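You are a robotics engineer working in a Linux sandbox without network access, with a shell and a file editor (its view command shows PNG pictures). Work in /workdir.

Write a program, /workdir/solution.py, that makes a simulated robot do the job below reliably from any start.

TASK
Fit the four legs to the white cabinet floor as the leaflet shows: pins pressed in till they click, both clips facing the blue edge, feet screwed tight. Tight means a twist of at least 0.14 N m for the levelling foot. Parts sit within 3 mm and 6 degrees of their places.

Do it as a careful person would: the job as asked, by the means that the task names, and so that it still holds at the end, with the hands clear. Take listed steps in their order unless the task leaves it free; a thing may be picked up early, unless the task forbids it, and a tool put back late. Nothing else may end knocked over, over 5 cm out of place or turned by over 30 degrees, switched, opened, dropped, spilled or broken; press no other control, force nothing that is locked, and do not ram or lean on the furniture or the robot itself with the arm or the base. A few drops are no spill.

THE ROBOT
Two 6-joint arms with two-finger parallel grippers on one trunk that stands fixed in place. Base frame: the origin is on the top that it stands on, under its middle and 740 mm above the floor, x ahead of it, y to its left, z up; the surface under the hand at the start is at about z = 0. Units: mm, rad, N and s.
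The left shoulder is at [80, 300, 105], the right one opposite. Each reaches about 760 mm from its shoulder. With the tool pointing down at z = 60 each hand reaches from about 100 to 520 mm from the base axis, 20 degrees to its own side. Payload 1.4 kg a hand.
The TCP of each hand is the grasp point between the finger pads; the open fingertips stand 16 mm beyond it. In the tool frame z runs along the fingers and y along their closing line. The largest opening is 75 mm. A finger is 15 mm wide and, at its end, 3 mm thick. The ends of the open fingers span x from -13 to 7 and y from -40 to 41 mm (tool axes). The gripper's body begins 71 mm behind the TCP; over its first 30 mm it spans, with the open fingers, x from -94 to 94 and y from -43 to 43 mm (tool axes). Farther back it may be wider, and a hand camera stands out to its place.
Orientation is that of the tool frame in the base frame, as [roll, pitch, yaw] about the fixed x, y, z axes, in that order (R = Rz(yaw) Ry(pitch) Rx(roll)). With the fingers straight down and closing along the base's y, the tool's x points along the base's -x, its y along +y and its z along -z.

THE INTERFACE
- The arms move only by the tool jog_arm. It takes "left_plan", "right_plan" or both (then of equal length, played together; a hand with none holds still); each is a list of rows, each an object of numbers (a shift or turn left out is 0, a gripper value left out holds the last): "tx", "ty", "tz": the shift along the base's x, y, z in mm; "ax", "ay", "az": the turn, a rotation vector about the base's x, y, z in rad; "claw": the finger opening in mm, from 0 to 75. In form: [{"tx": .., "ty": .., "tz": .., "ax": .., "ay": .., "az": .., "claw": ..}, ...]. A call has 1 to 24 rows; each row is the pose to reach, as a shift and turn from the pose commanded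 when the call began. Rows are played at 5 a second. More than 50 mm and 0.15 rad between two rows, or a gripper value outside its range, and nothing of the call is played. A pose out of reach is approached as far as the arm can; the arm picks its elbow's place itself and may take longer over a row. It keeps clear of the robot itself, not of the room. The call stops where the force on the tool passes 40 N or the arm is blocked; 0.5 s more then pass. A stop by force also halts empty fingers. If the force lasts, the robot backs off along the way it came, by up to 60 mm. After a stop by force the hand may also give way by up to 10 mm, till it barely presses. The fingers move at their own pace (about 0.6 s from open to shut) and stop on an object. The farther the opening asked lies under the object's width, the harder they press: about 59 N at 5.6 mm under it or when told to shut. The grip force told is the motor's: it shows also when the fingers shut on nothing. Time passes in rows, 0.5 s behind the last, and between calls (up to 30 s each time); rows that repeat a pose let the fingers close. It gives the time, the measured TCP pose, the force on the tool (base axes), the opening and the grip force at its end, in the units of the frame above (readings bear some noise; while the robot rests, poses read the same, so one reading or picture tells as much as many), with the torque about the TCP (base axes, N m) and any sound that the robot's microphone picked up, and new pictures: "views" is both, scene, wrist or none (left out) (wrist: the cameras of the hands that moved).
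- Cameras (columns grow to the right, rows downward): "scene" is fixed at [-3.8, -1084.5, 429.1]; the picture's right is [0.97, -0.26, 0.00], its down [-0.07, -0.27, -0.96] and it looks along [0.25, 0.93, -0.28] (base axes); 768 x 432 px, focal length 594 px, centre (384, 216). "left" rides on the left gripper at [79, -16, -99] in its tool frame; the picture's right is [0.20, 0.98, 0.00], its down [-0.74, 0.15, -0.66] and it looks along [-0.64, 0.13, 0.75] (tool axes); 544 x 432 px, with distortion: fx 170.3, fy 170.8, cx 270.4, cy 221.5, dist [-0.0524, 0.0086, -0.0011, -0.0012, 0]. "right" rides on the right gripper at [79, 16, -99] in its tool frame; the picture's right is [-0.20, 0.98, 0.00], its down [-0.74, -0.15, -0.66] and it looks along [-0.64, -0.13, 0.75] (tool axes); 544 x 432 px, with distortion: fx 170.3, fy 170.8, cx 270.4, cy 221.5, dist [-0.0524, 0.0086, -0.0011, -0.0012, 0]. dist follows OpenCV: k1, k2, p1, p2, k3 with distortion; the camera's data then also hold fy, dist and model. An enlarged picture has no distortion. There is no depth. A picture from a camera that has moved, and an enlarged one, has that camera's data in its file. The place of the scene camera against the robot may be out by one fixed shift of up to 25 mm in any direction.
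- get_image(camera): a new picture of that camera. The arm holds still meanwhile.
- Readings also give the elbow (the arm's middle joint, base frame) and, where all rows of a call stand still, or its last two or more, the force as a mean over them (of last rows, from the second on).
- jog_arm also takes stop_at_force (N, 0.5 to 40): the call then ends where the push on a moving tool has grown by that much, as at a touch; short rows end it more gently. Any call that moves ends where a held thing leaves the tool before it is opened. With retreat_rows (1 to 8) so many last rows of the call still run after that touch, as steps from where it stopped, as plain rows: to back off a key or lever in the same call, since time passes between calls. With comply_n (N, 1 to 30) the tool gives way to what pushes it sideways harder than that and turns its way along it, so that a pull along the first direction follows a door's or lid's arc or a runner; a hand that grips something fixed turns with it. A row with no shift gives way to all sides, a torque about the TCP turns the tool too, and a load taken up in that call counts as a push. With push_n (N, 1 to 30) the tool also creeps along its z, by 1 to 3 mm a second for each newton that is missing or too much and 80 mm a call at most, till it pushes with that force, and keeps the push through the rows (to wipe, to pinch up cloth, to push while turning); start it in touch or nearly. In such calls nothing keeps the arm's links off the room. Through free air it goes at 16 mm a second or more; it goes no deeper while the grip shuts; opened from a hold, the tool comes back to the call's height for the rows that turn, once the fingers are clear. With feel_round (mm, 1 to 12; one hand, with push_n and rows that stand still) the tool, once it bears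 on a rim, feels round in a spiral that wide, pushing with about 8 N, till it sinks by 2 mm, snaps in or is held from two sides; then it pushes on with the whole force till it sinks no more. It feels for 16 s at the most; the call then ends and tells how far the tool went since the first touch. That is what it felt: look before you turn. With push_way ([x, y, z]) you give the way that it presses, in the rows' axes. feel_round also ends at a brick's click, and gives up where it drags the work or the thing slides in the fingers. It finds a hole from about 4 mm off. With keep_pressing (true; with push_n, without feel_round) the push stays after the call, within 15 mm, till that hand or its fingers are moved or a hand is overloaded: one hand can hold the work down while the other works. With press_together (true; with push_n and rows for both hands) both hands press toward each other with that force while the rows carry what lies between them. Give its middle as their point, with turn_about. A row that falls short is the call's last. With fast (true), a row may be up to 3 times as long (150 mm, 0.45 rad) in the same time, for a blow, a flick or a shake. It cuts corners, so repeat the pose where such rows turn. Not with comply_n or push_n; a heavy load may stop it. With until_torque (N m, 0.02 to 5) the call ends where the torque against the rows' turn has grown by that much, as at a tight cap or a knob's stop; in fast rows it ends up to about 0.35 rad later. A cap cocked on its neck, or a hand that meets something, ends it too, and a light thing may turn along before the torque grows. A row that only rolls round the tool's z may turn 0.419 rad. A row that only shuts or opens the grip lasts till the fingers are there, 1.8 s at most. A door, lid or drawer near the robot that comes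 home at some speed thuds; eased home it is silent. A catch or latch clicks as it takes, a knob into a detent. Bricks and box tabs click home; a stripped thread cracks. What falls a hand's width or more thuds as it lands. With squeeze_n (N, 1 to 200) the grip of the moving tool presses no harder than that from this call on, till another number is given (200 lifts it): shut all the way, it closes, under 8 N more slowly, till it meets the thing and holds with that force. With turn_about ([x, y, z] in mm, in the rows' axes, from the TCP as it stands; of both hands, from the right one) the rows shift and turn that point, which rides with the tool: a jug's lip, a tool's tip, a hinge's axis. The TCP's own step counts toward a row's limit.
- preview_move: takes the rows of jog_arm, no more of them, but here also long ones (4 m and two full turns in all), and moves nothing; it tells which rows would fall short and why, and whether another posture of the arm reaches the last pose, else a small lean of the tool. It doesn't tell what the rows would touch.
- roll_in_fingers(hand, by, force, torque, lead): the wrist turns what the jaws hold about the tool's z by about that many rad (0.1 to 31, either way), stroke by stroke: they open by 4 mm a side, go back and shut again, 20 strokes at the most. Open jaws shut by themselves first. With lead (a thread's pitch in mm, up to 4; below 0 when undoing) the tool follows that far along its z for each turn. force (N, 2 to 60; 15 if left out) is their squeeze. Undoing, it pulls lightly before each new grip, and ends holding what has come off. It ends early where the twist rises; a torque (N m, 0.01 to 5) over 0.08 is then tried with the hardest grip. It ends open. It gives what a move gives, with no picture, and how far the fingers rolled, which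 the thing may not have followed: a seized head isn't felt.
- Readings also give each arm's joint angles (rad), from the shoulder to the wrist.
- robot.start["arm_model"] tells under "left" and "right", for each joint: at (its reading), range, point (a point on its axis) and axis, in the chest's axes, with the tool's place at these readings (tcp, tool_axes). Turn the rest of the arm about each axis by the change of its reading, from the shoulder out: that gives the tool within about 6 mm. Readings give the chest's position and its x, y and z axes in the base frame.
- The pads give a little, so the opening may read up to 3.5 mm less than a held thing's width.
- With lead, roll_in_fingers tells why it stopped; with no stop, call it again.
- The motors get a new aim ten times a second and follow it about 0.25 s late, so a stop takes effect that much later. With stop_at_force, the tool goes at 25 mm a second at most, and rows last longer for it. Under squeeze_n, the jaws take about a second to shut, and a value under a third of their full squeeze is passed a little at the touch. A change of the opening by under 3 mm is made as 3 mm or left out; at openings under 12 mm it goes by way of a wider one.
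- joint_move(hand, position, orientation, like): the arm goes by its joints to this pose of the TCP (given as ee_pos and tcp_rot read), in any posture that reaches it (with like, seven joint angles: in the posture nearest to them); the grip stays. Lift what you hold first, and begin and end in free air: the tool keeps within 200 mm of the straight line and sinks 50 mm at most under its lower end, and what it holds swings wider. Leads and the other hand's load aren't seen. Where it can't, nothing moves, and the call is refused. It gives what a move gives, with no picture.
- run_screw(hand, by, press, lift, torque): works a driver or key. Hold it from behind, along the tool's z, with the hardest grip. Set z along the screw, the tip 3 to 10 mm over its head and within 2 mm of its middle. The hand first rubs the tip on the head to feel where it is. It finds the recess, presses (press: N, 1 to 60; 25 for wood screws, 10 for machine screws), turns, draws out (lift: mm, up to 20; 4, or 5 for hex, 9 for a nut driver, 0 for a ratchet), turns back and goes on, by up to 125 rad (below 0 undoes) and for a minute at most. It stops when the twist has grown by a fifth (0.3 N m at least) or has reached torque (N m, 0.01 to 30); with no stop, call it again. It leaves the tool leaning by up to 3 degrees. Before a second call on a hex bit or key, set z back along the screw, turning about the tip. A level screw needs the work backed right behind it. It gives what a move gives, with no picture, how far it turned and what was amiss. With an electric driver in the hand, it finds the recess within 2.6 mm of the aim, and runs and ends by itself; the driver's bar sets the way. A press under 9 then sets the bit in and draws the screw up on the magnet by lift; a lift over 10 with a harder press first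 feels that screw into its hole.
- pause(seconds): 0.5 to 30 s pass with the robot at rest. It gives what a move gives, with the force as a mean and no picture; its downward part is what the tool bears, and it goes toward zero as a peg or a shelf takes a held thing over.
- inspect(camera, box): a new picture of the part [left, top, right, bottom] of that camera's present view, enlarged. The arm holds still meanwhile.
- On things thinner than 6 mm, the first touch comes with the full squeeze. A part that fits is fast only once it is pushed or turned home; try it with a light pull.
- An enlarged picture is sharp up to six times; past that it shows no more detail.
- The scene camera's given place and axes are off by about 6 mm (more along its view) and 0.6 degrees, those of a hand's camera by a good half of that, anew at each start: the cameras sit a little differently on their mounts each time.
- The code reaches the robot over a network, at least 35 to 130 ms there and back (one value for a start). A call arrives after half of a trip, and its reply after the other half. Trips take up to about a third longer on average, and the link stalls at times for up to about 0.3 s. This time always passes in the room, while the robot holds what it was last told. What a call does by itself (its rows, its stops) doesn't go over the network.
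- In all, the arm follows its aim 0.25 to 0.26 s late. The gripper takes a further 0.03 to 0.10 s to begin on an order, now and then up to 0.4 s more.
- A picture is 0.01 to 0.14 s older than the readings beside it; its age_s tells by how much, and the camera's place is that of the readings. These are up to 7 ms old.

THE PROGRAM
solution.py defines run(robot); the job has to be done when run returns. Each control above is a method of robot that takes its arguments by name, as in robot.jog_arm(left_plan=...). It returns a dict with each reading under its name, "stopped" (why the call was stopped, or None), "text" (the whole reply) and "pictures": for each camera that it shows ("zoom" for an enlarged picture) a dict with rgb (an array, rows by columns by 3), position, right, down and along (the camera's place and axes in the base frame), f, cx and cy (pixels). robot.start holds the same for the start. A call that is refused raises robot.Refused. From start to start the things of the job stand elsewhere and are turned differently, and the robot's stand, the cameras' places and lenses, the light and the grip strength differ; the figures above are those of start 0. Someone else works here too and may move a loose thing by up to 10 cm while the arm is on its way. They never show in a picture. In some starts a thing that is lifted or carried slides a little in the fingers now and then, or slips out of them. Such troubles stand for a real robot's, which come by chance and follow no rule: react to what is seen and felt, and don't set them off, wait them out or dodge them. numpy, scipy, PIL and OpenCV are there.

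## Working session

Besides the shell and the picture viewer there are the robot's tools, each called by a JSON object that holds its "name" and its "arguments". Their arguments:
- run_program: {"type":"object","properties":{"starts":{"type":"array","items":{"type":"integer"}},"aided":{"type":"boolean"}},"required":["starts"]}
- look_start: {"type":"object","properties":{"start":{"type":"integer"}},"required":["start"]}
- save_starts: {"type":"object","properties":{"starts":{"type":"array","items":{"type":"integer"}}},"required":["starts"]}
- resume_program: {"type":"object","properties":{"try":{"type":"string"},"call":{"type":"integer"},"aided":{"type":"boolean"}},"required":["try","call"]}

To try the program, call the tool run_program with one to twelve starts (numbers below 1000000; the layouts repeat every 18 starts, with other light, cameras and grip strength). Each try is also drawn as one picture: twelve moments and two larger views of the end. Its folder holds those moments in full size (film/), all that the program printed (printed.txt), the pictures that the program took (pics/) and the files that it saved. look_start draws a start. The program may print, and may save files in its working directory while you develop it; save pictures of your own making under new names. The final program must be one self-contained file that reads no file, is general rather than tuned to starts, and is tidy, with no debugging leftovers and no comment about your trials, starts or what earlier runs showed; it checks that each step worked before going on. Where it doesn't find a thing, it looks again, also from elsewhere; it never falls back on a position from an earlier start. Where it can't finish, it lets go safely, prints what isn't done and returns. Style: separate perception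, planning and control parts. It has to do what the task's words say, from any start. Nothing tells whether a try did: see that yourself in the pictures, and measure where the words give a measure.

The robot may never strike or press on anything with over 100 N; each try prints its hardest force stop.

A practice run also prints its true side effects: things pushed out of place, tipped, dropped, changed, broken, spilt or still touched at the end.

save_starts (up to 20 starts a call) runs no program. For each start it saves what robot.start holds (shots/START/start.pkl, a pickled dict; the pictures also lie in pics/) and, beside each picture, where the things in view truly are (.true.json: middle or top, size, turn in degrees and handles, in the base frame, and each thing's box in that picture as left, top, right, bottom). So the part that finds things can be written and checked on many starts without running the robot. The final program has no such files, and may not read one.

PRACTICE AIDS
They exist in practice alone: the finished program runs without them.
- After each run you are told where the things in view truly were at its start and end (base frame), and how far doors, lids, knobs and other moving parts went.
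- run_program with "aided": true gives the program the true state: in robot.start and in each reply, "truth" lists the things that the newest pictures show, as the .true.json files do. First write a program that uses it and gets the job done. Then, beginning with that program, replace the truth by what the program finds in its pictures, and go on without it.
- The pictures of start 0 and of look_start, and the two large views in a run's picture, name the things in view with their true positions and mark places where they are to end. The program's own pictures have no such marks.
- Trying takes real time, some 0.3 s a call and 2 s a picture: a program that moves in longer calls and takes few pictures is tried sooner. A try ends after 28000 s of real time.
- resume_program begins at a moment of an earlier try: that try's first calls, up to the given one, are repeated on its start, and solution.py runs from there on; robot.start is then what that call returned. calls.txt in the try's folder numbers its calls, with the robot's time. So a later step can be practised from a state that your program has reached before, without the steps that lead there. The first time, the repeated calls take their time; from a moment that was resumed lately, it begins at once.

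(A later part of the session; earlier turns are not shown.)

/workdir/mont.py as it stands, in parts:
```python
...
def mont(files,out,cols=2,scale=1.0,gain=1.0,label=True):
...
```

```bash
cd /workdir; cat src/70_job.py
```

```text
class Job:
    """The steps of the leaflet, each checked before the next."""

    PATIENCE = 10  # tries at one step before giving up
    TWISTS = 0.19, 0.16, 0.145  # N m, at which a stroke on a foot ends; less is asked while the leg turns along
    PACE = 0.25, 0.4  # rad in a row, as a foot is turned and as the open hand goes back

    def __init__(self, robot):
        self.arms = Arm(robot, "left"), Arm(robot, "right")
        self.scene = Scene(np.array([arm.kinematics.base for arm in self.arms]))
        self.arm, self.ready, self.views = self.arms[0], [], []
        self.taken_from = self.search_from = None
        far_first = range(len(HOLES))[::-1]
        self.steps = [("fit", kind, hole) for kind in KINDS for hole in far_first if hole in kind.holes]
        self.steps += [("straighten", CLIP, hole) for hole in CLIP.holes]

    # ---- getting about

    def space(self, arm=None, gap=None, **what):
        arm = arm or self.arm
        other = self.arms[arm is self.arms[0]]
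        return Space(self.scene, arm.kinematics, other.kinematics, arm.gap if gap is None else gap, **what)

    def go(self, q, gap=None):
        arm = self.arm
        space = self.space(gap=gap, held=arm.held)
        way = space.low_route(arm.q, q) if arm.held else None
        if way is None:
            way = space.route(arm.q, q)
        if way is None:
            raise Setback("there is no free way")
        arm.travel(space.rows(way, 25 if arm.held else 40), gap)

    def go_to(self, hand, gap=None):
        self.go(self.arm.kinematics.solve(hand)[0], gap)

    def use(self, arm):
        """Only one arm works at a time; the other is parked."""
        if arm is not self.arm:
            self.go(parked(self.arm.kinematics))
            self.arm = arm

    def look_down_on(self, place, near=None, height=125.0):
        """Go above a place and take a wide picture."""
        arm = self.arm
        q = viewpoint(self.space(held=arm.held), place, height, arm.q if near is None else near)
        if q is None:
            raise Setback("a place can't be looked at")
        self.go(q)
        return self.look()

    def visit(self, place):
        """Look down on a place with the arm that is better placed for it."""
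        far = {arm: length(place[:2] - arm.kinematics.base) - 200 * (arm is self.arm) for arm in self.ready}
        for arm in sorted(far, key=far.get):
            if viewpoint(self.space(arm), place, 125, arm.q) is not None:
                self.use(arm)
                break
        return self.look_down_on(place)

    def look(self):
        self.views.append(self.arm.look())
        return self.views[-1]

    def handiest(self, plan, gap, hole):
        """Take up the arm whose plan for a leg costs least. Returns the rest of that plan."""
        plans = [(plan(self.space(arm, gap, but_leg=hole)), arm) for arm in self.ready]
        (cost, *rest), arm = min(plans, key=lambda each: each[0][0] + 0.5 * (each[1] is not self.arm))
        if np.isinf(cost):
            raise Setback("no hand can get at the leg")
        self.use(arm)
        return rest

    # ---- finding things

    def survey(self):
        """Find the floor, calibrate each arm that can reach it, and take stock of the parts."""
        scene, (left, right) = self.scene, self.arms
        for self.arm in right, left:
            self.go(parked(self.arm.kinematics))
        for arm, azimuths in (left, (45, 90, 0, -45)), (left, (-65, -25, 20, 65)), (right, (45, 0, -45, -90)):
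            if scene.board is None:
                self.look_around(arm, azimuths)
                scene.board = seek_board(self.views)
        if scene.board is None:
            raise Impasse("the cabinet floor was not found")
        for arm in self.arms:
            if length(scene.board[:2, 3] - arm.kinematics.base) < 570:
                self.calibrate(arm)
        if not self.ready:
            raise Impasse("the cabinet floor was not seen well")
        scene.leaflet = find_leaflet(self.views, scene.board)
        scene.map_ground(self.views)
        self.take_stock()

    def look_around(self, arm, azimuths):
        self.use(arm)
        for azimuth in np.radians(azimuths):
            self.go(lookout(arm.kinematics, azimuth))
            self.look()

    def calibrate(self, arm):
        """Learn an arm's errors from the way that it sees the floor in varied postures."""
        scene, sightings = self.scene, []

        def sight(view):
            fit = view.kinematics is arm.kinematics and find_board(view, scene.board)
            if fit:
                sightings.append(sighting(view, fit))
                scene.board = calibrate(arm.kinematics, sightings, scene.board, bool(self.ready))
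                for each in self.views:
                    each.relocate()

        if not any(view.kinematics is arm.kinematics for view in self.views):
            self.look_around(arm, arm.kinematics.sign * np.array([40, 0, -45]))
        for view in self.views:
            sight(view)
        scene.leaflet = find_leaflet(self.views, scene.board)
        self.use(arm)
        for q in calibration_poses(self.space()):
            with contextlib.suppress(Setback):
                self.go(q)
                sight(self.look())
        if len(sightings) >= 4:
            self.ready.append(arm)

    def refind_board(self):
        scene = self.scene
        view = self.look_down_on(scene.board[:3, 3] * [1, 1, 0], height=170)
        held = [(self.arm.load, self.arm.held.kind.shape.hulls)] if self.arm.held else []
        view = view.without([part.solid for part in scene.parts()] + held, 3)
        fit = find_board(view, scene.board)
        board = upright(fit.frame[:3, 3] * [1, 1, 0], yaw_of(fit.frame)) if fit else seek_board([view])
        if board is not None and length(difference(board, scene.board)) > 4:
            scene.board = board

    def measure(self, part, reach):
        """Find a loose part near where it should be, in an enlarged picture. Returns its pose as seen, or None."""
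        kind = part.kind
        view = self.arm.zoom(carry(part.frame, kind.bounds(reach + 4)))
        fit = find_resting(kind, self.scene.unhidden(view, part.frame, but=part), part.frame, reach)
        if not fit.convinces(50):
            return None
        seen = tidied(kind, fit.frame)
        part.frame = self.scene.grounded(kind, seen)
        return seen

    def examine(self, kind, place):
        """Take a closer look at a place where a part may be."""
        scene, view, part = self.scene, self.views[-1], Part(kind, kind.standing(place))
        if view.kinematics is not self.arm.kinematics or length(view.q - self.arm.q) > 0.01 \
                or not scene.in_plain_view(view, part, 270):
            self.visit(place)
        views = scene.unexplained(sorted(self.views, key=lambda view: view.distance(part.frame))[:5])
        places = scene.on_surface(place + lattice(np.arange(-18, 19, 2), np.arange(-18, 19, 2), 0))
        hints = scene.hints(views, kind, places) * scene.has_room(kind, places)
        if hints.max() < 0.4:
            return
        place = places[hints.argmax()]
        part.frame = kind.standing(place)
        if kind in scene.astray:
            view = self.arm.zoom(place + np.vstack([kind.bounds(28), ring(kind.shape.height / 2 + 22, 10)]))
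            part.frame = find_astray(kind, scene.unexplained([view])[0], place)
        if part.frame is not None and any(self.measure(part, reach) is not None for reach in (9, 30)) \
                and scene.is_new(part):
            scene.add(part)

    def take_stock(self):
        """Look for all the parts that are still to be fitted and whose places aren't known."""
        scene, examined = self.scene, {kind: [] for kind in KINDS}
        first, self.search_from = self.search_from, None
        for lookout_place in search_places(scene, first):
            if not any(scene.lacking(kind) > 0 for kind in KINDS):
                break
            with contextlib.suppress(Setback):
                self.visit(lookout_place)
            for kind in TUBE, SOCKET, FOOT, PIN, CLIP:
                if not self.views or scene.lacking(kind) <= 0:
                    continue
                centre = first if first is not None and kind in scene.astray else scene.board[:3, 3]
                for place in scene.proposals(self.views, kind, centre):
                    if scene.lacking(kind) > 0 and scene.has_room(kind, place[None])[0] \
                            and all(length(place - other) > 12 for other in examined[kind]):
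                        examined[kind].append(place)
                        with contextlib.suppress(Setback):
                            self.examine(kind, place)
            scene.map_ground(self.views)
        scene.astray = {kind for kind in scene.astray if scene.lacking(kind) > 0}

    def check_surroundings(self, view):
        """Make sure that the parts in view still stand where they stood."""
        for part in list(self.scene.loose):
            if self.scene.in_plain_view(view, part, 300) and not self.scene.looks_right(view, part) \
                    and self.measure(part, 7) is None:
                self.lose(part)

    def lose(self, part):
        self.scene.loose.remove(part)
        self.begin_search(part.kind, part.place)
        raise Setback(f"a {part.kind.name} can't be taken from where it was seen")

    def begin_search(self, kind, place):
        """A part has gone astray near a place, so the pictures taken so far are out of date."""
        self.scene.astray.add(kind)
        self.search_from = place * [1, 1, 0]
        self.discard_views()

    def discard_views(self):
        self.scene.earlier, self.views = self.scene.earlier or self.scene.ground, []

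    # ---- taking a part

    def fetch(self, kind, hole):
        """Take up a part for a leg, after a search if one is called for."""
        scene = self.scene
        for searches in range(3):
            if self.search_from is not None or searches:
                self.take_stock()
            if any(part.kind is kind for part in scene.loose):
                break
            scene.shunned += [view.hand for view in self.views[-12:]]
            self.discard_views()
        else:
            raise Impasse(f"no {kind.name} is to be found")
        arms = sorted(self.ready, key=lambda arm: arm is not self.arm)
        spaces = {arm: functools.partial(self.space, arm) for arm in arms}
        choice = plan_fetch(scene, spaces, kind, hole)
        if choice is None:
            self.make_room(spaces, next(part for part in scene.loose if part.kind is kind))
            raise Setback(f"no hand can get at a {kind.name}")
        self.pick(*choice)

    def make_room(self, spaces, crowded):
        """Move a neighbour away from a part that can't be taken. If it has none, it is to be looked at anew."""
        choice = plan_clearing(self.scene, spaces, crowded)
        if choice is None:
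            self.lose(crowded)
        self.pick(*choice)
        self.set_down()

    def pick(self, arm, part, grasp):
        self.use(arm)
        planned = part.frame
        hand = plan_pick(self.space(gap=grasp.gap, but=part), grasp, planned)[1]
        self.check_surroundings(self.look_down_on(part.middle * [1, 1, 0], arm.kinematics.solve(hand)[0]))
        self.go_to(backed(hand, BACK_OFF), grasp.gap)
        seen = self.measure(part, 6)
        if seen is None:
            self.lose(part)
        if length(difference(seen, planned) * np.repeat([1, 0.25], 3)) > 12:
            raise Setback(f"a {part.kind.name} has shifted")
        hand = seen @ inverse(planned) @ hand
        arm.move(hand)
        arm.settle(hand, PAD, 1.0)
        grip = inverse(arm.hand) @ seen
        grip[1, 3] = grasp.grip[1, 3]
        arm.set_fingers(0)
        if not grasp.width - 4 < arm.gap < grasp.widest + 1.5:
            arm.set_fingers(grasp.gap)
            arm.move(backed(hand, BACK_OFF))
            raise Setback(f"the grip on a {part.kind.name} missed")
        self.scene.loose.remove(part)
        arm.held, self.taken_from = Part(part.kind, grip), seen
        arm.move(shifted(hand, LIFT * UP), step=7)

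    def set_down(self):
        """Leave the held part where it can be taken anew: a pin in its rack, anything else on a free place."""
        arm, kind = self.arm, self.arm.held.kind
        if kind is PIN and not tilt_of(self.taken_from):
            hand = self.taken_from @ inverse(arm.held.frame)
        else:
            _, _, hole = self.steps[0]
            hand = plan_set_down(self.space(gap=arm.gap + OPENING), arm.held, arm.load[:3, 3], hole)
        if hand is None:
            raise Setback(f"there is no place for the {kind.name}")
        self.go_to(shifted(hand, LIFT * UP))
        arm.line(shifted(hand, 4 * UP), step=5)
        arm.line(hand, 3)
        self.begin_search(kind, Part(kind, arm.load).middle)
        self.let_go()

    # ---- putting a part on its leg

    def see_held(self, view):
        """Measure how the part sits in the fingers; it may have slid or swung there."""
        arm, fits = self.arm, []
        for reach, swings in (3, [0]), (9, [0]), (15, [0]), (9, range(-40, 41, 5)):
            fits.append(find_held(arm.held.kind, view, arm.held.frame, reach, swings))
            if fits[-1].support > Fit.ENOUGH + 0.1:
                break
        fit = max(fits, key=lambda fit: fit.merit)
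        if not fit.convinces(25):
            raise Setback(f"the {arm.held.kind.name} was not seen in the fingers")
        arm.held.frame = inverse(view.hand) @ fit.frame

    def line_up(self, hole):
        """Measure the held part and the mouth that it goes into. Returns the leg's frame at the table's height."""
        arm, scene, kind = self.arm, self.scene, self.arm.held.kind
        shape, height = (kind.host.shape, kind.host.seat) if kind.host else (HOLE, 0.0)
        prior, mouth = scene.on_leg(hole, height), UP * (kind.entry - height)
        around_mouth = carry(prior, ring(34 if kind.host is SOCKET else 22, mouth[2]))
        view = arm.zoom(np.vstack([carry(arm.load, kind.bounds(5)), around_mouth]))
        self.see_held(view)
        others = [part.solid for part in scene.leg(hole) if part.kind is not kind.host]
        view = scene.unhidden(view, prior, but_leg=hole).without(others + [(arm.load, kind.shape.hulls)], 1)
        host = locate(shape, view, prior, spread([4, 4, 1 if kind.host else 0.4], 0.5), np.eye(6)[:2] * 6)
        if not host.convinces(30):
            self.refind_board()
            raise Setback(f"the place for the {kind.name} was not seen")
        return upright(carry(host.frame, mouth[None])[0] - UP * kind.entry, yaw_of(scene.board))

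    def over(self, leg, height):
        """The hand's pose that has the held part upright on a leg's axis."""
        held = self.arm.held
        yaw = yaw_of(leg) + CLIP_LEAD if held.kind is CLIP else yaw_of(self.arm.load)
        return upright(leg[:3, 3] + UP * height, yaw) @ inverse(held.frame)

    def height(self, leg):
        return self.arm.load[2, 3] - leg[2, 3]

    def enter(self, hole):
        """Bring the held part into its mouth, trying a little aside where it bears on the rim."""
        arm, kind = self.arm, self.arm.held.kind
        cost, home = plan_fit(self.space(but_leg=hole), kind, arm.held.frame, hole)
        if np.isinf(cost):
            self.set_down()
            raise Setback(f"the {kind.name} can't be brought to its place as it is held")
        self.go_to(hover_pose(kind, arm.held.frame, home))
        for aside in np.vstack([np.zeros((2, 3)), ring(1.8, 0, 4)]):
            leg = shifted(self.line_up(hole), aside)
            if self.height(leg) < kind.clear + 7:
                arm.move(shifted(arm.hand, UP * (kind.clear + 10 - self.height(leg))))
            arm.move(self.over(leg, self.height(leg)))
            arm.move(self.over(leg, kind.entry + 3))
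            arm.settle(self.over(leg, kind.entry + 3), arm.held.place, 0.7 if kind in (SOCKET, CLIP) else 1.2)
            arm.line(self.over(leg, kind.entry - 10), 5 if kind is PIN else 0, step=3)
            if self.height(leg) < kind.entry - 4.5:
                return leg
            hover = hover_pose(kind, arm.held.frame, self.over(leg, kind.seat))
            arm.move(self.over(leg, (hover @ arm.held.frame)[2, 3]))
            arm.move(hover)
        raise Setback(f"the {kind.name} would not go in")

    def slide_home(self, leg, height):
        self.arm.line(self.over(leg, height), step=7)
        self.arm.line(self.over(leg, height), 8)

    def click_home(self, course, forces):
        """Push harder and harder on a pin till it clicks; course() gives the hand's next pose."""
        for force in forces:
            if "snap" in self.arm.sounds or self.arm.line(course(), force):
                break
        return "snap" in self.arm.sounds

    def let_go(self):
        """Open the fingers and draw them back; from a pin they first rise, as they may be inside a socket."""
        arm, kind = self.arm, self.arm.held.kind
        arm.held = None
        arm.relax()
        arm.set_fingers(arm.gap + (6 if kind is PIN else 15))
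        if kind is PIN:
            arm.move(shifted(arm.hand, UP * 12), step=6)
        arm.move(backed(arm.hand, BACK_OFF - 12 * (kind is PIN)), step=8)

    def put_on(self, hole):
        """Put the held part on a leg. A pin that is held from the side is left to be pressed home afterward."""
        arm, kind = self.arm, self.arm.held.kind
        height, arm.sounds = THREAD_START if kind is FOOT else kind.seat, ""
        try:
            leg = self.enter(hole)
            if kind is not PIN:
                self.slide_home(leg, height)
            elif abs(lean_of(arm.held.frame)) < 0.6:
                self.click_home(lambda: self.over(leg, self.height(leg) - 2), (15, 21, 26, 30))
        except Slip:
            if length(carry(arm.hand, PAD[None])[0, :2] - self.scene.on_leg(hole, 0)[:2, 3]) > 20:
                raise
            arm.move(backed(arm.hand, BACK_OFF))
            arm.set_fingers(kind.width + OPENING)
        self.scene.fitted[hole][kind] = height
        if arm.held:
            self.let_go()

    # ---- making sure of a leg

    def look_at_leg(self, kind, hole):
        """Fit a part of a leg to an enlarged picture."""
        scene, heights = self.scene, self.scene.fitted[hole]
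        prior = scene.on_leg(hole, heights[kind])
        view = scene.unhidden(self.arm.zoom(carry(prior, kind.bounds(10))), prior, but_leg=hole)
        if kind is CLIP:
            feet = [part.solid for part in scene.leg(hole) if part.kind is FOOT]
            view = view.without([(scene.on_leg(hole, TUBE.seat), TUBE_OVER_CLIP)] + feet, 1)
        return find_on_leg(kind, view, prior)

    def see_on_leg(self, kind, hole):
        """The pose of a part on a leg, seen from here or else from other sides; None if it isn't there."""
        for looks in range(5):
            if looks:
                self.scene.shunned.append(self.arm.hand)
                if looks == 3:
                    self.refind_board()
                top = max(part.place[2] + part.kind.shape.height for part in self.scene.leg(hole))
                self.look_down_on(self.scene.on_leg(hole, top)[:3, 3], height=top + 55)
            fit = self.look_at_leg(kind, hole)
            if fit.convinces(40):
                return fit.frame
        return None

    def confirm(self, kind, hole):
        """The pose of the part just put on a leg. If it isn't there, it has gone astray."""
        frame = self.see_on_leg(kind, hole)
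        if frame is None:
            del self.scene.fitted[hole][kind]
            self.begin_search(kind, self.scene.on_leg(hole, 0)[:3, 3])
            raise Setback(f"a {kind.name} is not on its leg")
        return frame

    def press_home(self, kind, hole, frame):
        """Press on a part with the fingertips."""
        top = frame[:3, 3] + UP * kind.shape.height
        hand, = self.handiest(lambda space: plan_press(space, top), kind.top, hole)
        arm = self.arm
        self.go_to(backed(hand, BACK_OFF), kind.top)
        arm.move(shifted(hand, 4 * UP))
        arm.settle(shifted(hand, 4 * UP), FINGERTIPS, 1.0)
        if kind is PIN:
            self.click_home(lambda: shifted(hand, UP * (arm.hand[2, 3] - hand[2, 3] - 3)), (10, 20, 28, 33, 37))
        else:
            arm.line(shifted(hand, UP * (kind.seat - frame[2, 3])), 12, step=5)
        arm.move(backed(hand, BACK_OFF))

    def screw(self, hole):
        """Turn a foot clockwise, stroke by stroke and pressing, till two strokes in a row meet the full twist."""
        gap, heights = FOOT.width + OPENING, self.scene.fitted[hole]
        grip, first, sweep = self.handiest(lambda space: plan_strokes(space, hole), gap, hole)
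        arm, axis = self.arm, self.scene.on_leg(hole, 0)[:3, 3]

        def at(yaw, height):
            return upright(axis * [1, 1, 0] + UP * height, yaw) @ inverse(grip)

        def arc(begin, end, pace, height, sink=0.0):
            shares = np.linspace(0, 1, int(abs(end - begin) / pace) + 2)[1:]
            return [at(begin + (end - begin) * share, height - sink * share) for share in shares]

        self.go_to(backed(at(first, THREAD_START), 25), gap)
        axis = carry(self.confirm(FOOT, hole), UP[None] * FOOT.hold)[0]
        self.go_to(backed(at(first, THREAD_START), 25))
        arm.move(at(first, heights[FOOT]))
        stops, overrun = 0, 0.0
        for _ in range(40):
            if stops == 2 or overrun > 1.7 * THREAD_PITCH:
                break
            arm.settle(at(first, heights[FOOT]), PAD, 2.0)
            arm.set_fingers(0)
            if abs(arm.gap - FOOT.width + 1.5) > 3:
                raise Setback("the grip on a foot missed")
            sink = THREAD_PITCH * sweep / (2 * np.pi)
            last = heights[FOOT] - sink < FOOT.seat + 1
            force = min(33 if last else 24, arm.strongest_push)
            twist = self.TWISTS[min(int(2 * overrun / THREAD_PITCH), 2)]
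            arm.line(at(first, heights[FOOT]), force)
            stroke = arc(first, first - sweep, 0.12 if last else self.PACE[0], (arm.hand @ grip)[2, 3], sink)
            halted = arm.through(stroke, force, **({"until_torque": twist} if last else {"fast": True}))
            angle = (first - yaw_of(arm.hand @ grip) + 0.5) % (2 * np.pi) - 0.5
            lower = heights[FOOT] - THREAD_PITCH * angle / (2 * np.pi)
            heights[FOOT], overrun = max(lower, FOOT.seat), overrun + max(0, FOOT.seat - lower)
            stops = stops + 1 if halted and "torque" in halted else 0
            arm.relax()
            arm.set_fingers(gap)
            if arm.stopped:
                arm.move(at(first - angle, heights[FOOT]))
            arm.through(arc(first - angle, first, self.PACE[1], heights[FOOT]), fast=True)
        arm.move(backed(at(first, THREAD_START), 25))
        return stops == 2

    def fit(self, kind, hole):
        """Fit one part to a leg, going on from where an earlier try at it ended."""
        if kind not in self.scene.fitted[hole]:
            if self.arm.held is None:
                self.fetch(kind, hole)
            self.put_on(hole)
        home = self.screw(hole) if kind is FOOT else kind is not PIN or "snap" in self.arm.sounds
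        frame = self.confirm(kind, hole)
        if kind is not FOOT and (not home or frame[2, 3] > kind.seat + (6 if kind is PIN else 3)):
            self.press_home(kind, hole, frame)
            frame = self.confirm(kind, hole)
            home = kind is not PIN or "snap" in self.arm.sounds
        if not home or frame[2, 3] > kind.seat + (6 if kind is PIN else 3):
            self.scene.fitted[hole][kind] = max(frame[2, 3], kind.seat)
            raise Setback(f"a {kind.name} is not home")

    def straighten(self, kind, hole):
        """Drag a clip round with the inner face of one finger, till its plate faces the blue edge."""
        scene, wanted = self.scene, yaw_of(self.scene.board)
        leg, yaw = scene.on_leg(hole, 0), wanted
        for _ in range(12):
            turn_by = np.clip(wrapped(wanted - yaw), -0.4, 0.4)
            hold, = self.handiest(lambda space: plan_drag(space, leg, yaw, yaw + turn_by), WIDEST, hole)
            arm = self.arm

            def at(angle, inward=-4.0, rise=0.0):
                return upright(leg[:3, 3] + UP * rise, yaw + angle) @ shifted(hold, [inward, 0, 0])

            self.go_to(at(0, -6, STRADDLE), WIDEST)
            if abs(turn_by) > 0:
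                arm.move(at(0, -6, 10))
                arm.move(at(0))
                arm.settle(at(0), PAD, 1.0)
                arm.through([at(0, 0), at(0, 3.5), at(0, 3.5)]
                            + [at(angle, 3.5) for angle in np.linspace(0, turn_by, int(abs(turn_by) / 0.03) + 2)[1:]]
                            + [at(turn_by, 3.5), at(turn_by, 0), at(turn_by, -6)])
                arm.move(at(turn_by, -6, STRADDLE))
            clip = self.see_on_leg(kind, hole)
            if clip is None:
                raise Setback("a clip was not seen")
            leg, yaw = upright(clip[:3, 3] * [1, 1, 0], wanted), yaw_of(clip)
            if abs(wrapped(wanted - yaw)) < CLIP_TOLERANCE:
                return
        raise Setback("a clip would not face the blue edge")

    # ---- the whole job

    def recover(self, setback, kind, take_anew):
        """After a setback: stop pressing, let go of what is fixed, and set a part down that is to be taken anew."""
        arm = self.arm
        self.scene.shunned.append(arm.hand)
        if isinstance(setback, Slip):
            self.begin_search(setback.kind, arm.hand[:3, 3])
            arm.move(backed(arm.hand, BACK_OFF))
        arm.relax()
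        if arm.shut and arm.held is None:
            arm.set_fingers(max(arm.gap, kind.width) + OPENING)
        if arm.held and (take_anew or arm.held.kind is not kind):
            self.set_down()

    def carry_out(self, action, kind, hole):
        self.scene.shunned, setback = [], None
        for tries in range(self.PATIENCE):
            try:
                if setback:
                    self.recover(setback, kind, take_anew=tries % 3 == 0)
                return getattr(self, action)(kind, hole)
            except Setback as trouble:
                setback = trouble
        raise Impasse(setback)

    def work(self):
        self.survey()
        while self.steps:
            self.carry_out(*self.steps[0])
            del self.steps[0]

    def withdraw(self):
        """Let go of anything that is still held, if need be where it is, and take the hand away from the work."""
        arm = self.arm
        arm.relax()
        with contextlib.suppress(Setback):
            if arm.held:
                self.set_down()
        if arm.held:
            lowest = carry(arm.load, arm.held.kind.shape.corners)[:, 2].min()
            arm.line(shifted(arm.hand, -UP * lowest), step=3, stop_at_force=8)
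            self.let_go()
        elif arm.shut:
            arm.set_fingers(arm.gap + OPENING)
        self.go(parked(arm.kinematics))


def run(robot):
    job = Job(robot)
    for phase in job.work, job.withdraw:
        try:
            phase()
        except (Setback, Impasse, robot.Refused) as trouble:
            print(f"Stopped: {trouble}")
    left = [f"{action} the {kind.name} of leg {hole + 1}" for action, kind, hole in job.steps]
    print(f"Not done: {', '.join(left)}" if left else "All four legs are fitted.")
```

```bash
cd /workdir; cat mont.py; python3 - <<'E'
import glob
from mont import mont
for s in (521,509,517):
    fs=sorted(glob.glob(f'runs/035_start{s}/pics/*.png'))[-30:]
    mont(fs,f'pics/e{s}.png',6,.42)
E
python3 -c "
from PIL import Image
print(Image.open('/workdir/pics/e521.png').size)"
```

```text
import cv2,numpy as np,sys,glob
def mont(files,out,cols=2,scale=1.0,gain=1.0,label=True):
    a=[cv2.imread(x) if isinstance(x,str) else x for x in files]
    if gain!=1.0: a=[(255*(x/255.)**(1/gain)).astype(np.uint8) for x in a]
    if scale!=1: a=[cv2.resize(x,None,fx=scale,fy=scale,interpolation=cv2.INTER_AREA if scale<1 else cv2.INTER_CUBIC) for x in a]
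    h=max(x.shape[0] for x in a);w=max(x.shape[1] for x in a)
    rows=(len(a)+cols-1)//cols
    o=np.zeros((rows*h,cols*w,3),np.uint8)
    for i,x in enumerate(a):
        x=x.copy()
        if label and isinstance(files[i],str): cv2.putText(x,files[i].split('/')[-1][:-4],(3,14),0,0.45,(0,255,255),1)
        o[i//cols*h:i//cols*h+x.shape[0],i%cols*w:i%cols*w+x.shape[1]]=x
    cv2.imwrite(out,o)
if __name__=='__main__':
    import argparse
    p=argparse.ArgumentParser();p.add_argument('f',nargs='+');p.add_argument('-o',default='/workdir/pics/a.png');p.add_argument('-c',type=int,default=2);p.add_argument('-s',type=float,default=1);p.add_argument('-g',type=float,default=1)
    a=p.parse_args();mont(a.f,a.o,a.c,a.s,a.g)
(1368, 915)
```

View /workdir/pics/e521.png

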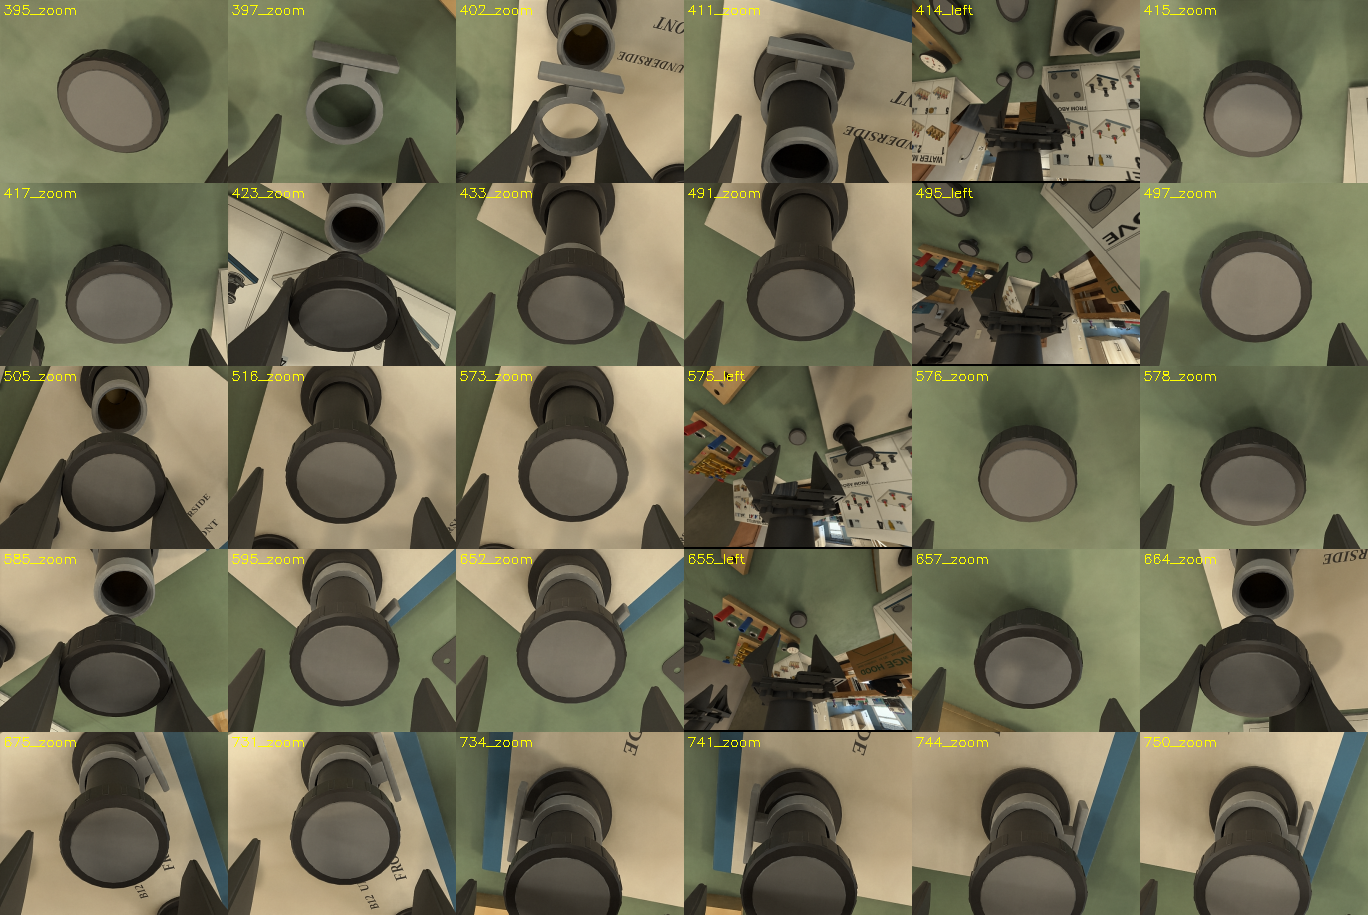

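View /workdir/pics/e509.png

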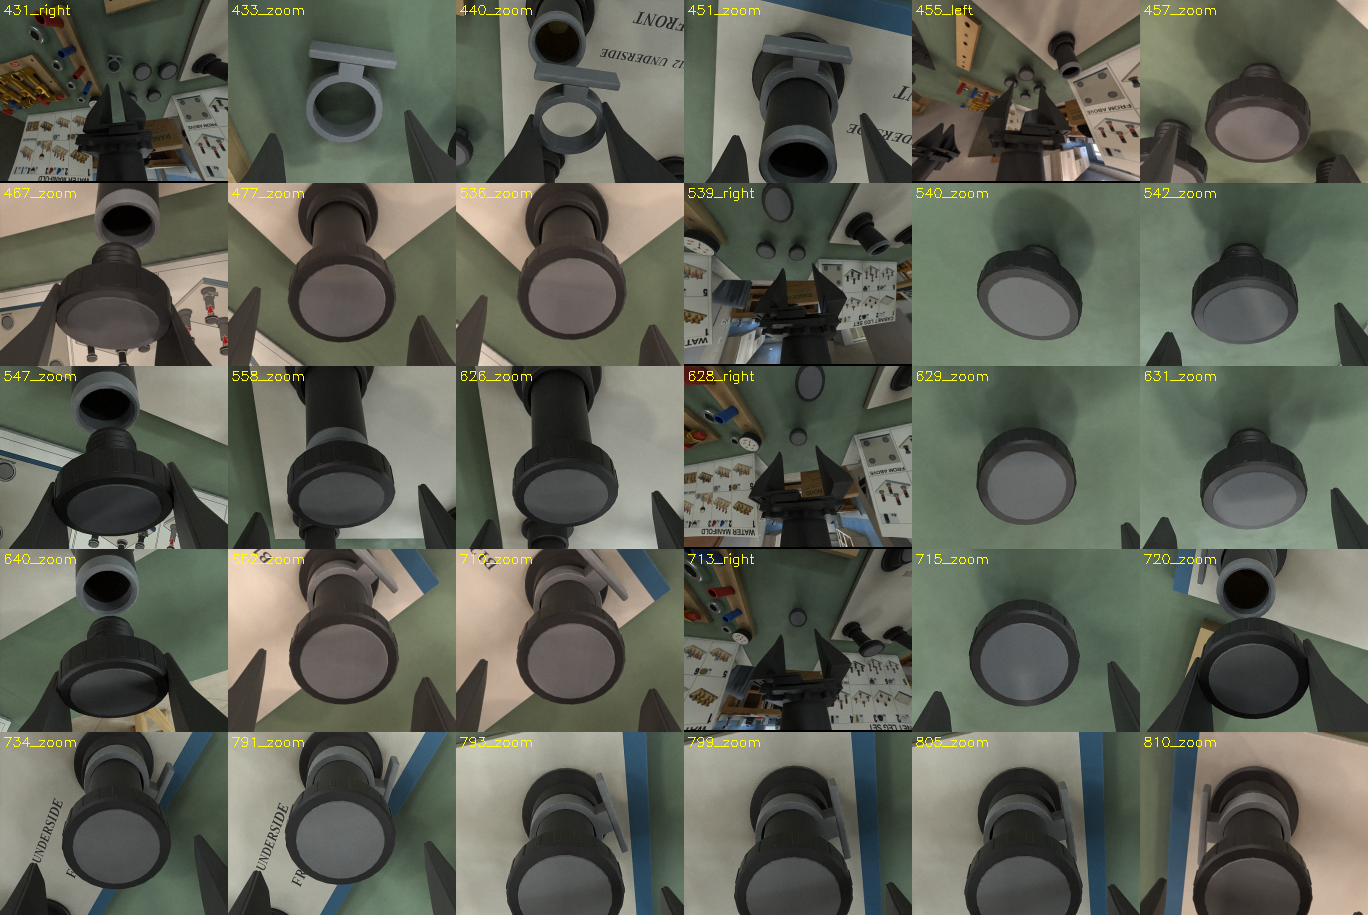

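```bash
cd /workdir; cat src/60_control.py; python3 - <<'E'
import re
for s in (505,520):
    L=[l.split() for l in open(f'runs/035_start{s}/calls.txt')]
    print(s,set(tuple(l[3:]) for l in L))
E
```

```text
# ======================================================================================
# Control
# ======================================================================================

class Setback(Exception):
    """A step did not work."""


class Slip(Setback):
    """The held part has left the fingers."""

    def __init__(self, kind):
        super().__init__(f"a {kind.name} slipped out of the fingers")
        self.kind = kind


class Impasse(Exception):
    """The job can't go on."""


class Arm:
    """One arm with its camera. Its joints give like springs, so their aim is kept apart from their reading."""

    PLAY = np.radians([0.15, 0.33, 0.3, 0.3, 0.28, 0.2])  # by which friction holds each joint short of its aim
    MOST_LAG = np.radians(9.3)  # of the shoulder behind its aim, before the robot takes the arm for blocked
    ROW_KEYS = ("tx", "ty", "tz", "ax", "ay", "az")

    def __init__(self, robot, side):
        self.robot, self.side = robot, side
        self.kinematics = Kinematics(robot.start, side)
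        self.wide_picture = robot.start["pictures"][side]
        self._read(robot.start)
        self.aim, self.lead, self.push = self.q, np.zeros(6), 0.0
        self.held, self.shut, self.stopped, self.sounds = None, False, False, ""

    @property
    def hand(self):
        return self.kinematics.true_pose(self.q)

    @property
    def load(self):
        """The held part's pose on the table."""
        return self.hand @ self.held.frame

    @property
    def strongest_push(self):
        return self.MOST_LAG / abs(self.kinematics.strain(self.q, 1.0, PAD)[1])

    def _read(self, reply):
        axes = Rotation.from_euler("xyz", reply[f"{self.side}_tcp_rot"]).as_matrix()
        rough = np.array(reply[f"{self.side}_joint angles"])[Kinematics.JOINTS]
        self.q = self.kinematics.toward(rough, pose(axes, reply[f"{self.side}_ee_pos"]))[0]
        self.gap = reply[f"{self.side}_finger_gap"]

    def _view(self, picture):
        view = View(picture, self.kinematics, self.q)
        return view.without([(view.hand, hand_hulls(self.gap))], 0.6)

    def look(self):
        view = self._view(self.robot.get_image(camera=self.side)["pictures"][self.side])
        view.colours = colour_classes(view.image)
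        return view

    def zoom(self, points):
        """An enlarged view that takes in the points."""
        wide = View(self.wide_picture, self.kinematics, self.q)
        pixels = wide.project(points)
        half = np.clip((np.ptp(pixels, axis=0) / [2.5, 2]).max() + 2, 36, 200) * np.array([1.25, 1])
        middle = np.clip((pixels.min(0) + pixels.max(0)) / 2, half, wide.size - half)
        box = np.round(np.r_[middle - half, middle + half]).astype(int).tolist()
        return self._view(self.robot.inspect(camera=self.side, box=box)["pictures"]["zoom"])

    def _jog(self, aims, claw=None, **options):
        """Play aims for the joints. Returns why the robot stopped, if it did."""
        aims = np.vstack([self.aim, aims])
        poses = self.kinematics.read_pose(aims)
        longest = np.array([45, 0.14 * LEVER]) * (3 if options.get("fast") else 1)
        counts = (length(difference(poses[1:], poses[:-1]).reshape(-1, 2, 3)) / longest).max(1) + 1
        aims = np.vstack([np.linspace(a, b, int(count) + 1)[1:] for a, b, count in zip(aims, aims[1:], counts)])
        for batch in np.array_split(aims, 1 + (len(aims) - 1) // 24):
            steps = difference(self.kinematics.read_pose(batch), self.kinematics.read_pose(self.aim))
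            rows = [dict(zip(self.ROW_KEYS, step.tolist())) for step in steps / np.repeat([1, LEVER], 3)]
            if claw is not None:
                rows[0]["claw"], self.shut = float(np.clip(claw, 0, WIDEST)), claw == 0
            reply = self.robot.jog_arm(**{f"{self.side}_plan": rows}, **options)
            self._read(reply)
            self.aim = batch[-1]
            self.sounds += str(reply.get("heard") or "")
            halted = reply["stopped"] or next((key for key in reply if "out of reach" in key), None)
            if halted:
                self.stopped = True
                self.take_bearings()
            if self.held and self.gap < self.held.kind.width - 8:
                kind, self.held = self.held.kind, None
                raise Slip(kind)
            if halted:
                return halted
        return None

    def take_bearings(self):
        """After a stop, and with nothing pressing on the hand, its aim is where it stands."""
        self.aim, self.lead, self.push = self.q, np.zeros(6), 0.0

    def follow(self, rows, push=0.0, **options):
        """Pass through rows of joint readings, while the downward push of the tool changes to the given one."""
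        point = self.held.place if self.held else PAD
        pushes, aims = np.linspace(self.push, push, len(rows) + 1)[1:], []
        for before, q, force in zip(np.vstack([self.q, rows]), rows, pushes):
            self.lead = np.clip(self.lead + 10 * (q - before), -self.PLAY, self.PLAY)
            aims.append(q + self.lead + self.kinematics.strain(q, force, point))
        self.push = push
        return self._jog(aims + aims[-1:], **options)

    def through(self, hands, push=0.0, **options):
        q, room = self.kinematics.solve(np.array(hands))
        if room.min() < -0.02:
            raise Setback("a pose is out of reach")
        return self.follow(q, push, **options)

    def line(self, hand, push=0.0, step=10.0, **options):
        start = self.hand
        change = difference(hand, start)
        count = int(max(length(change) / step, abs(push - self.push) / 8)) + 1
        return self.through([nudged(start, change * (i + 1) / count) for i in range(count)], push, **options)

    def expect_free(self, halted, hand):
        """Check that a move through free air arrived, and let go of any drift in the reckoning of the aim."""
        if halted or length(difference(hand, self.hand)) > 12:
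            self.take_bearings()
            raise Setback(f"the {self.side} hand met something ({halted or 'it fell short'})")
        self.aim = (self.aim + self.q + self.lead) / 2

    def travel(self, rows, claw=None):
        self.expect_free(self.follow(rows, claw=claw), self.kinematics.true_pose(rows[-1]))

    def move(self, hand, **options):
        """Go straight through free air. After a stop it takes a move to show where the joints' aim lies."""
        if self.stopped:
            self.stopped = bool(self.line(hand, **options))
            self.take_bearings()
        self.expect_free(self.line(hand, **options), hand)

    def settle(self, hand, point, tolerance):
        """Correct the hand's pose till a point of the tool is level with its place to within the tolerance."""
        for _ in range(4):
            miss = carry(self.hand, point[None])[0] - carry(hand, point[None])[0]
            if length(miss * [1, 1, 0.5]) < tolerance and length(difference(hand, self.hand)[3:]) < 3:
                break
            self.move(hand)

    def set_fingers(self, gap):
        self._jog([self.aim], claw=gap)

    def relax(self):
        """Stop pushing and stay."""
        if self.push:
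            self.line(self.hand)
505 {('jog_arm',), ('inspect',), ('get_image',)}
520 {('jog_arm',), ('inspect',), ('get_image',)}
```

```bash
cd /workdir; python3 - <<'E'
import glob
from mont import mont
for d in sorted(glob.glob('runs/035_*')):
    fs=sorted(glob.glob(d+'/pics/*.png'),key=lambda f:int(f.split('/')[-1].split('_')[0]))
    print(d,len(fs),sum('zoom' in f for f in fs))
for s in (505,520):
    fs=sorted(glob.glob(f'runs/035_start{s}/pics/*.png'),key=lambda f:int(f.split('/')[-1].split('_')[0]))
    n=len(fs)
    for k in range(0,n,80):
        mont(fs[k:k+80],f'pics/s{s}_{k//80}.png',10,.29)
E
ls pics/s505* pics/s520*
```

```text
runs/035_start504 135 83
runs/035_start505 136 85
runs/035_start506 143 95
runs/035_start507 139 89
runs/035_start509 136 83
runs/035_start510 127 84
runs/035_start511 126 82
runs/035_start513 158 99
runs/035_start515 127 83
runs/035_start517 135 82
runs/035_start520 141 87
runs/035_start521 136 90
pics/s505_0.png
pics/s505_1.png
pics/s520_0.png
pics/s520_1.png
```

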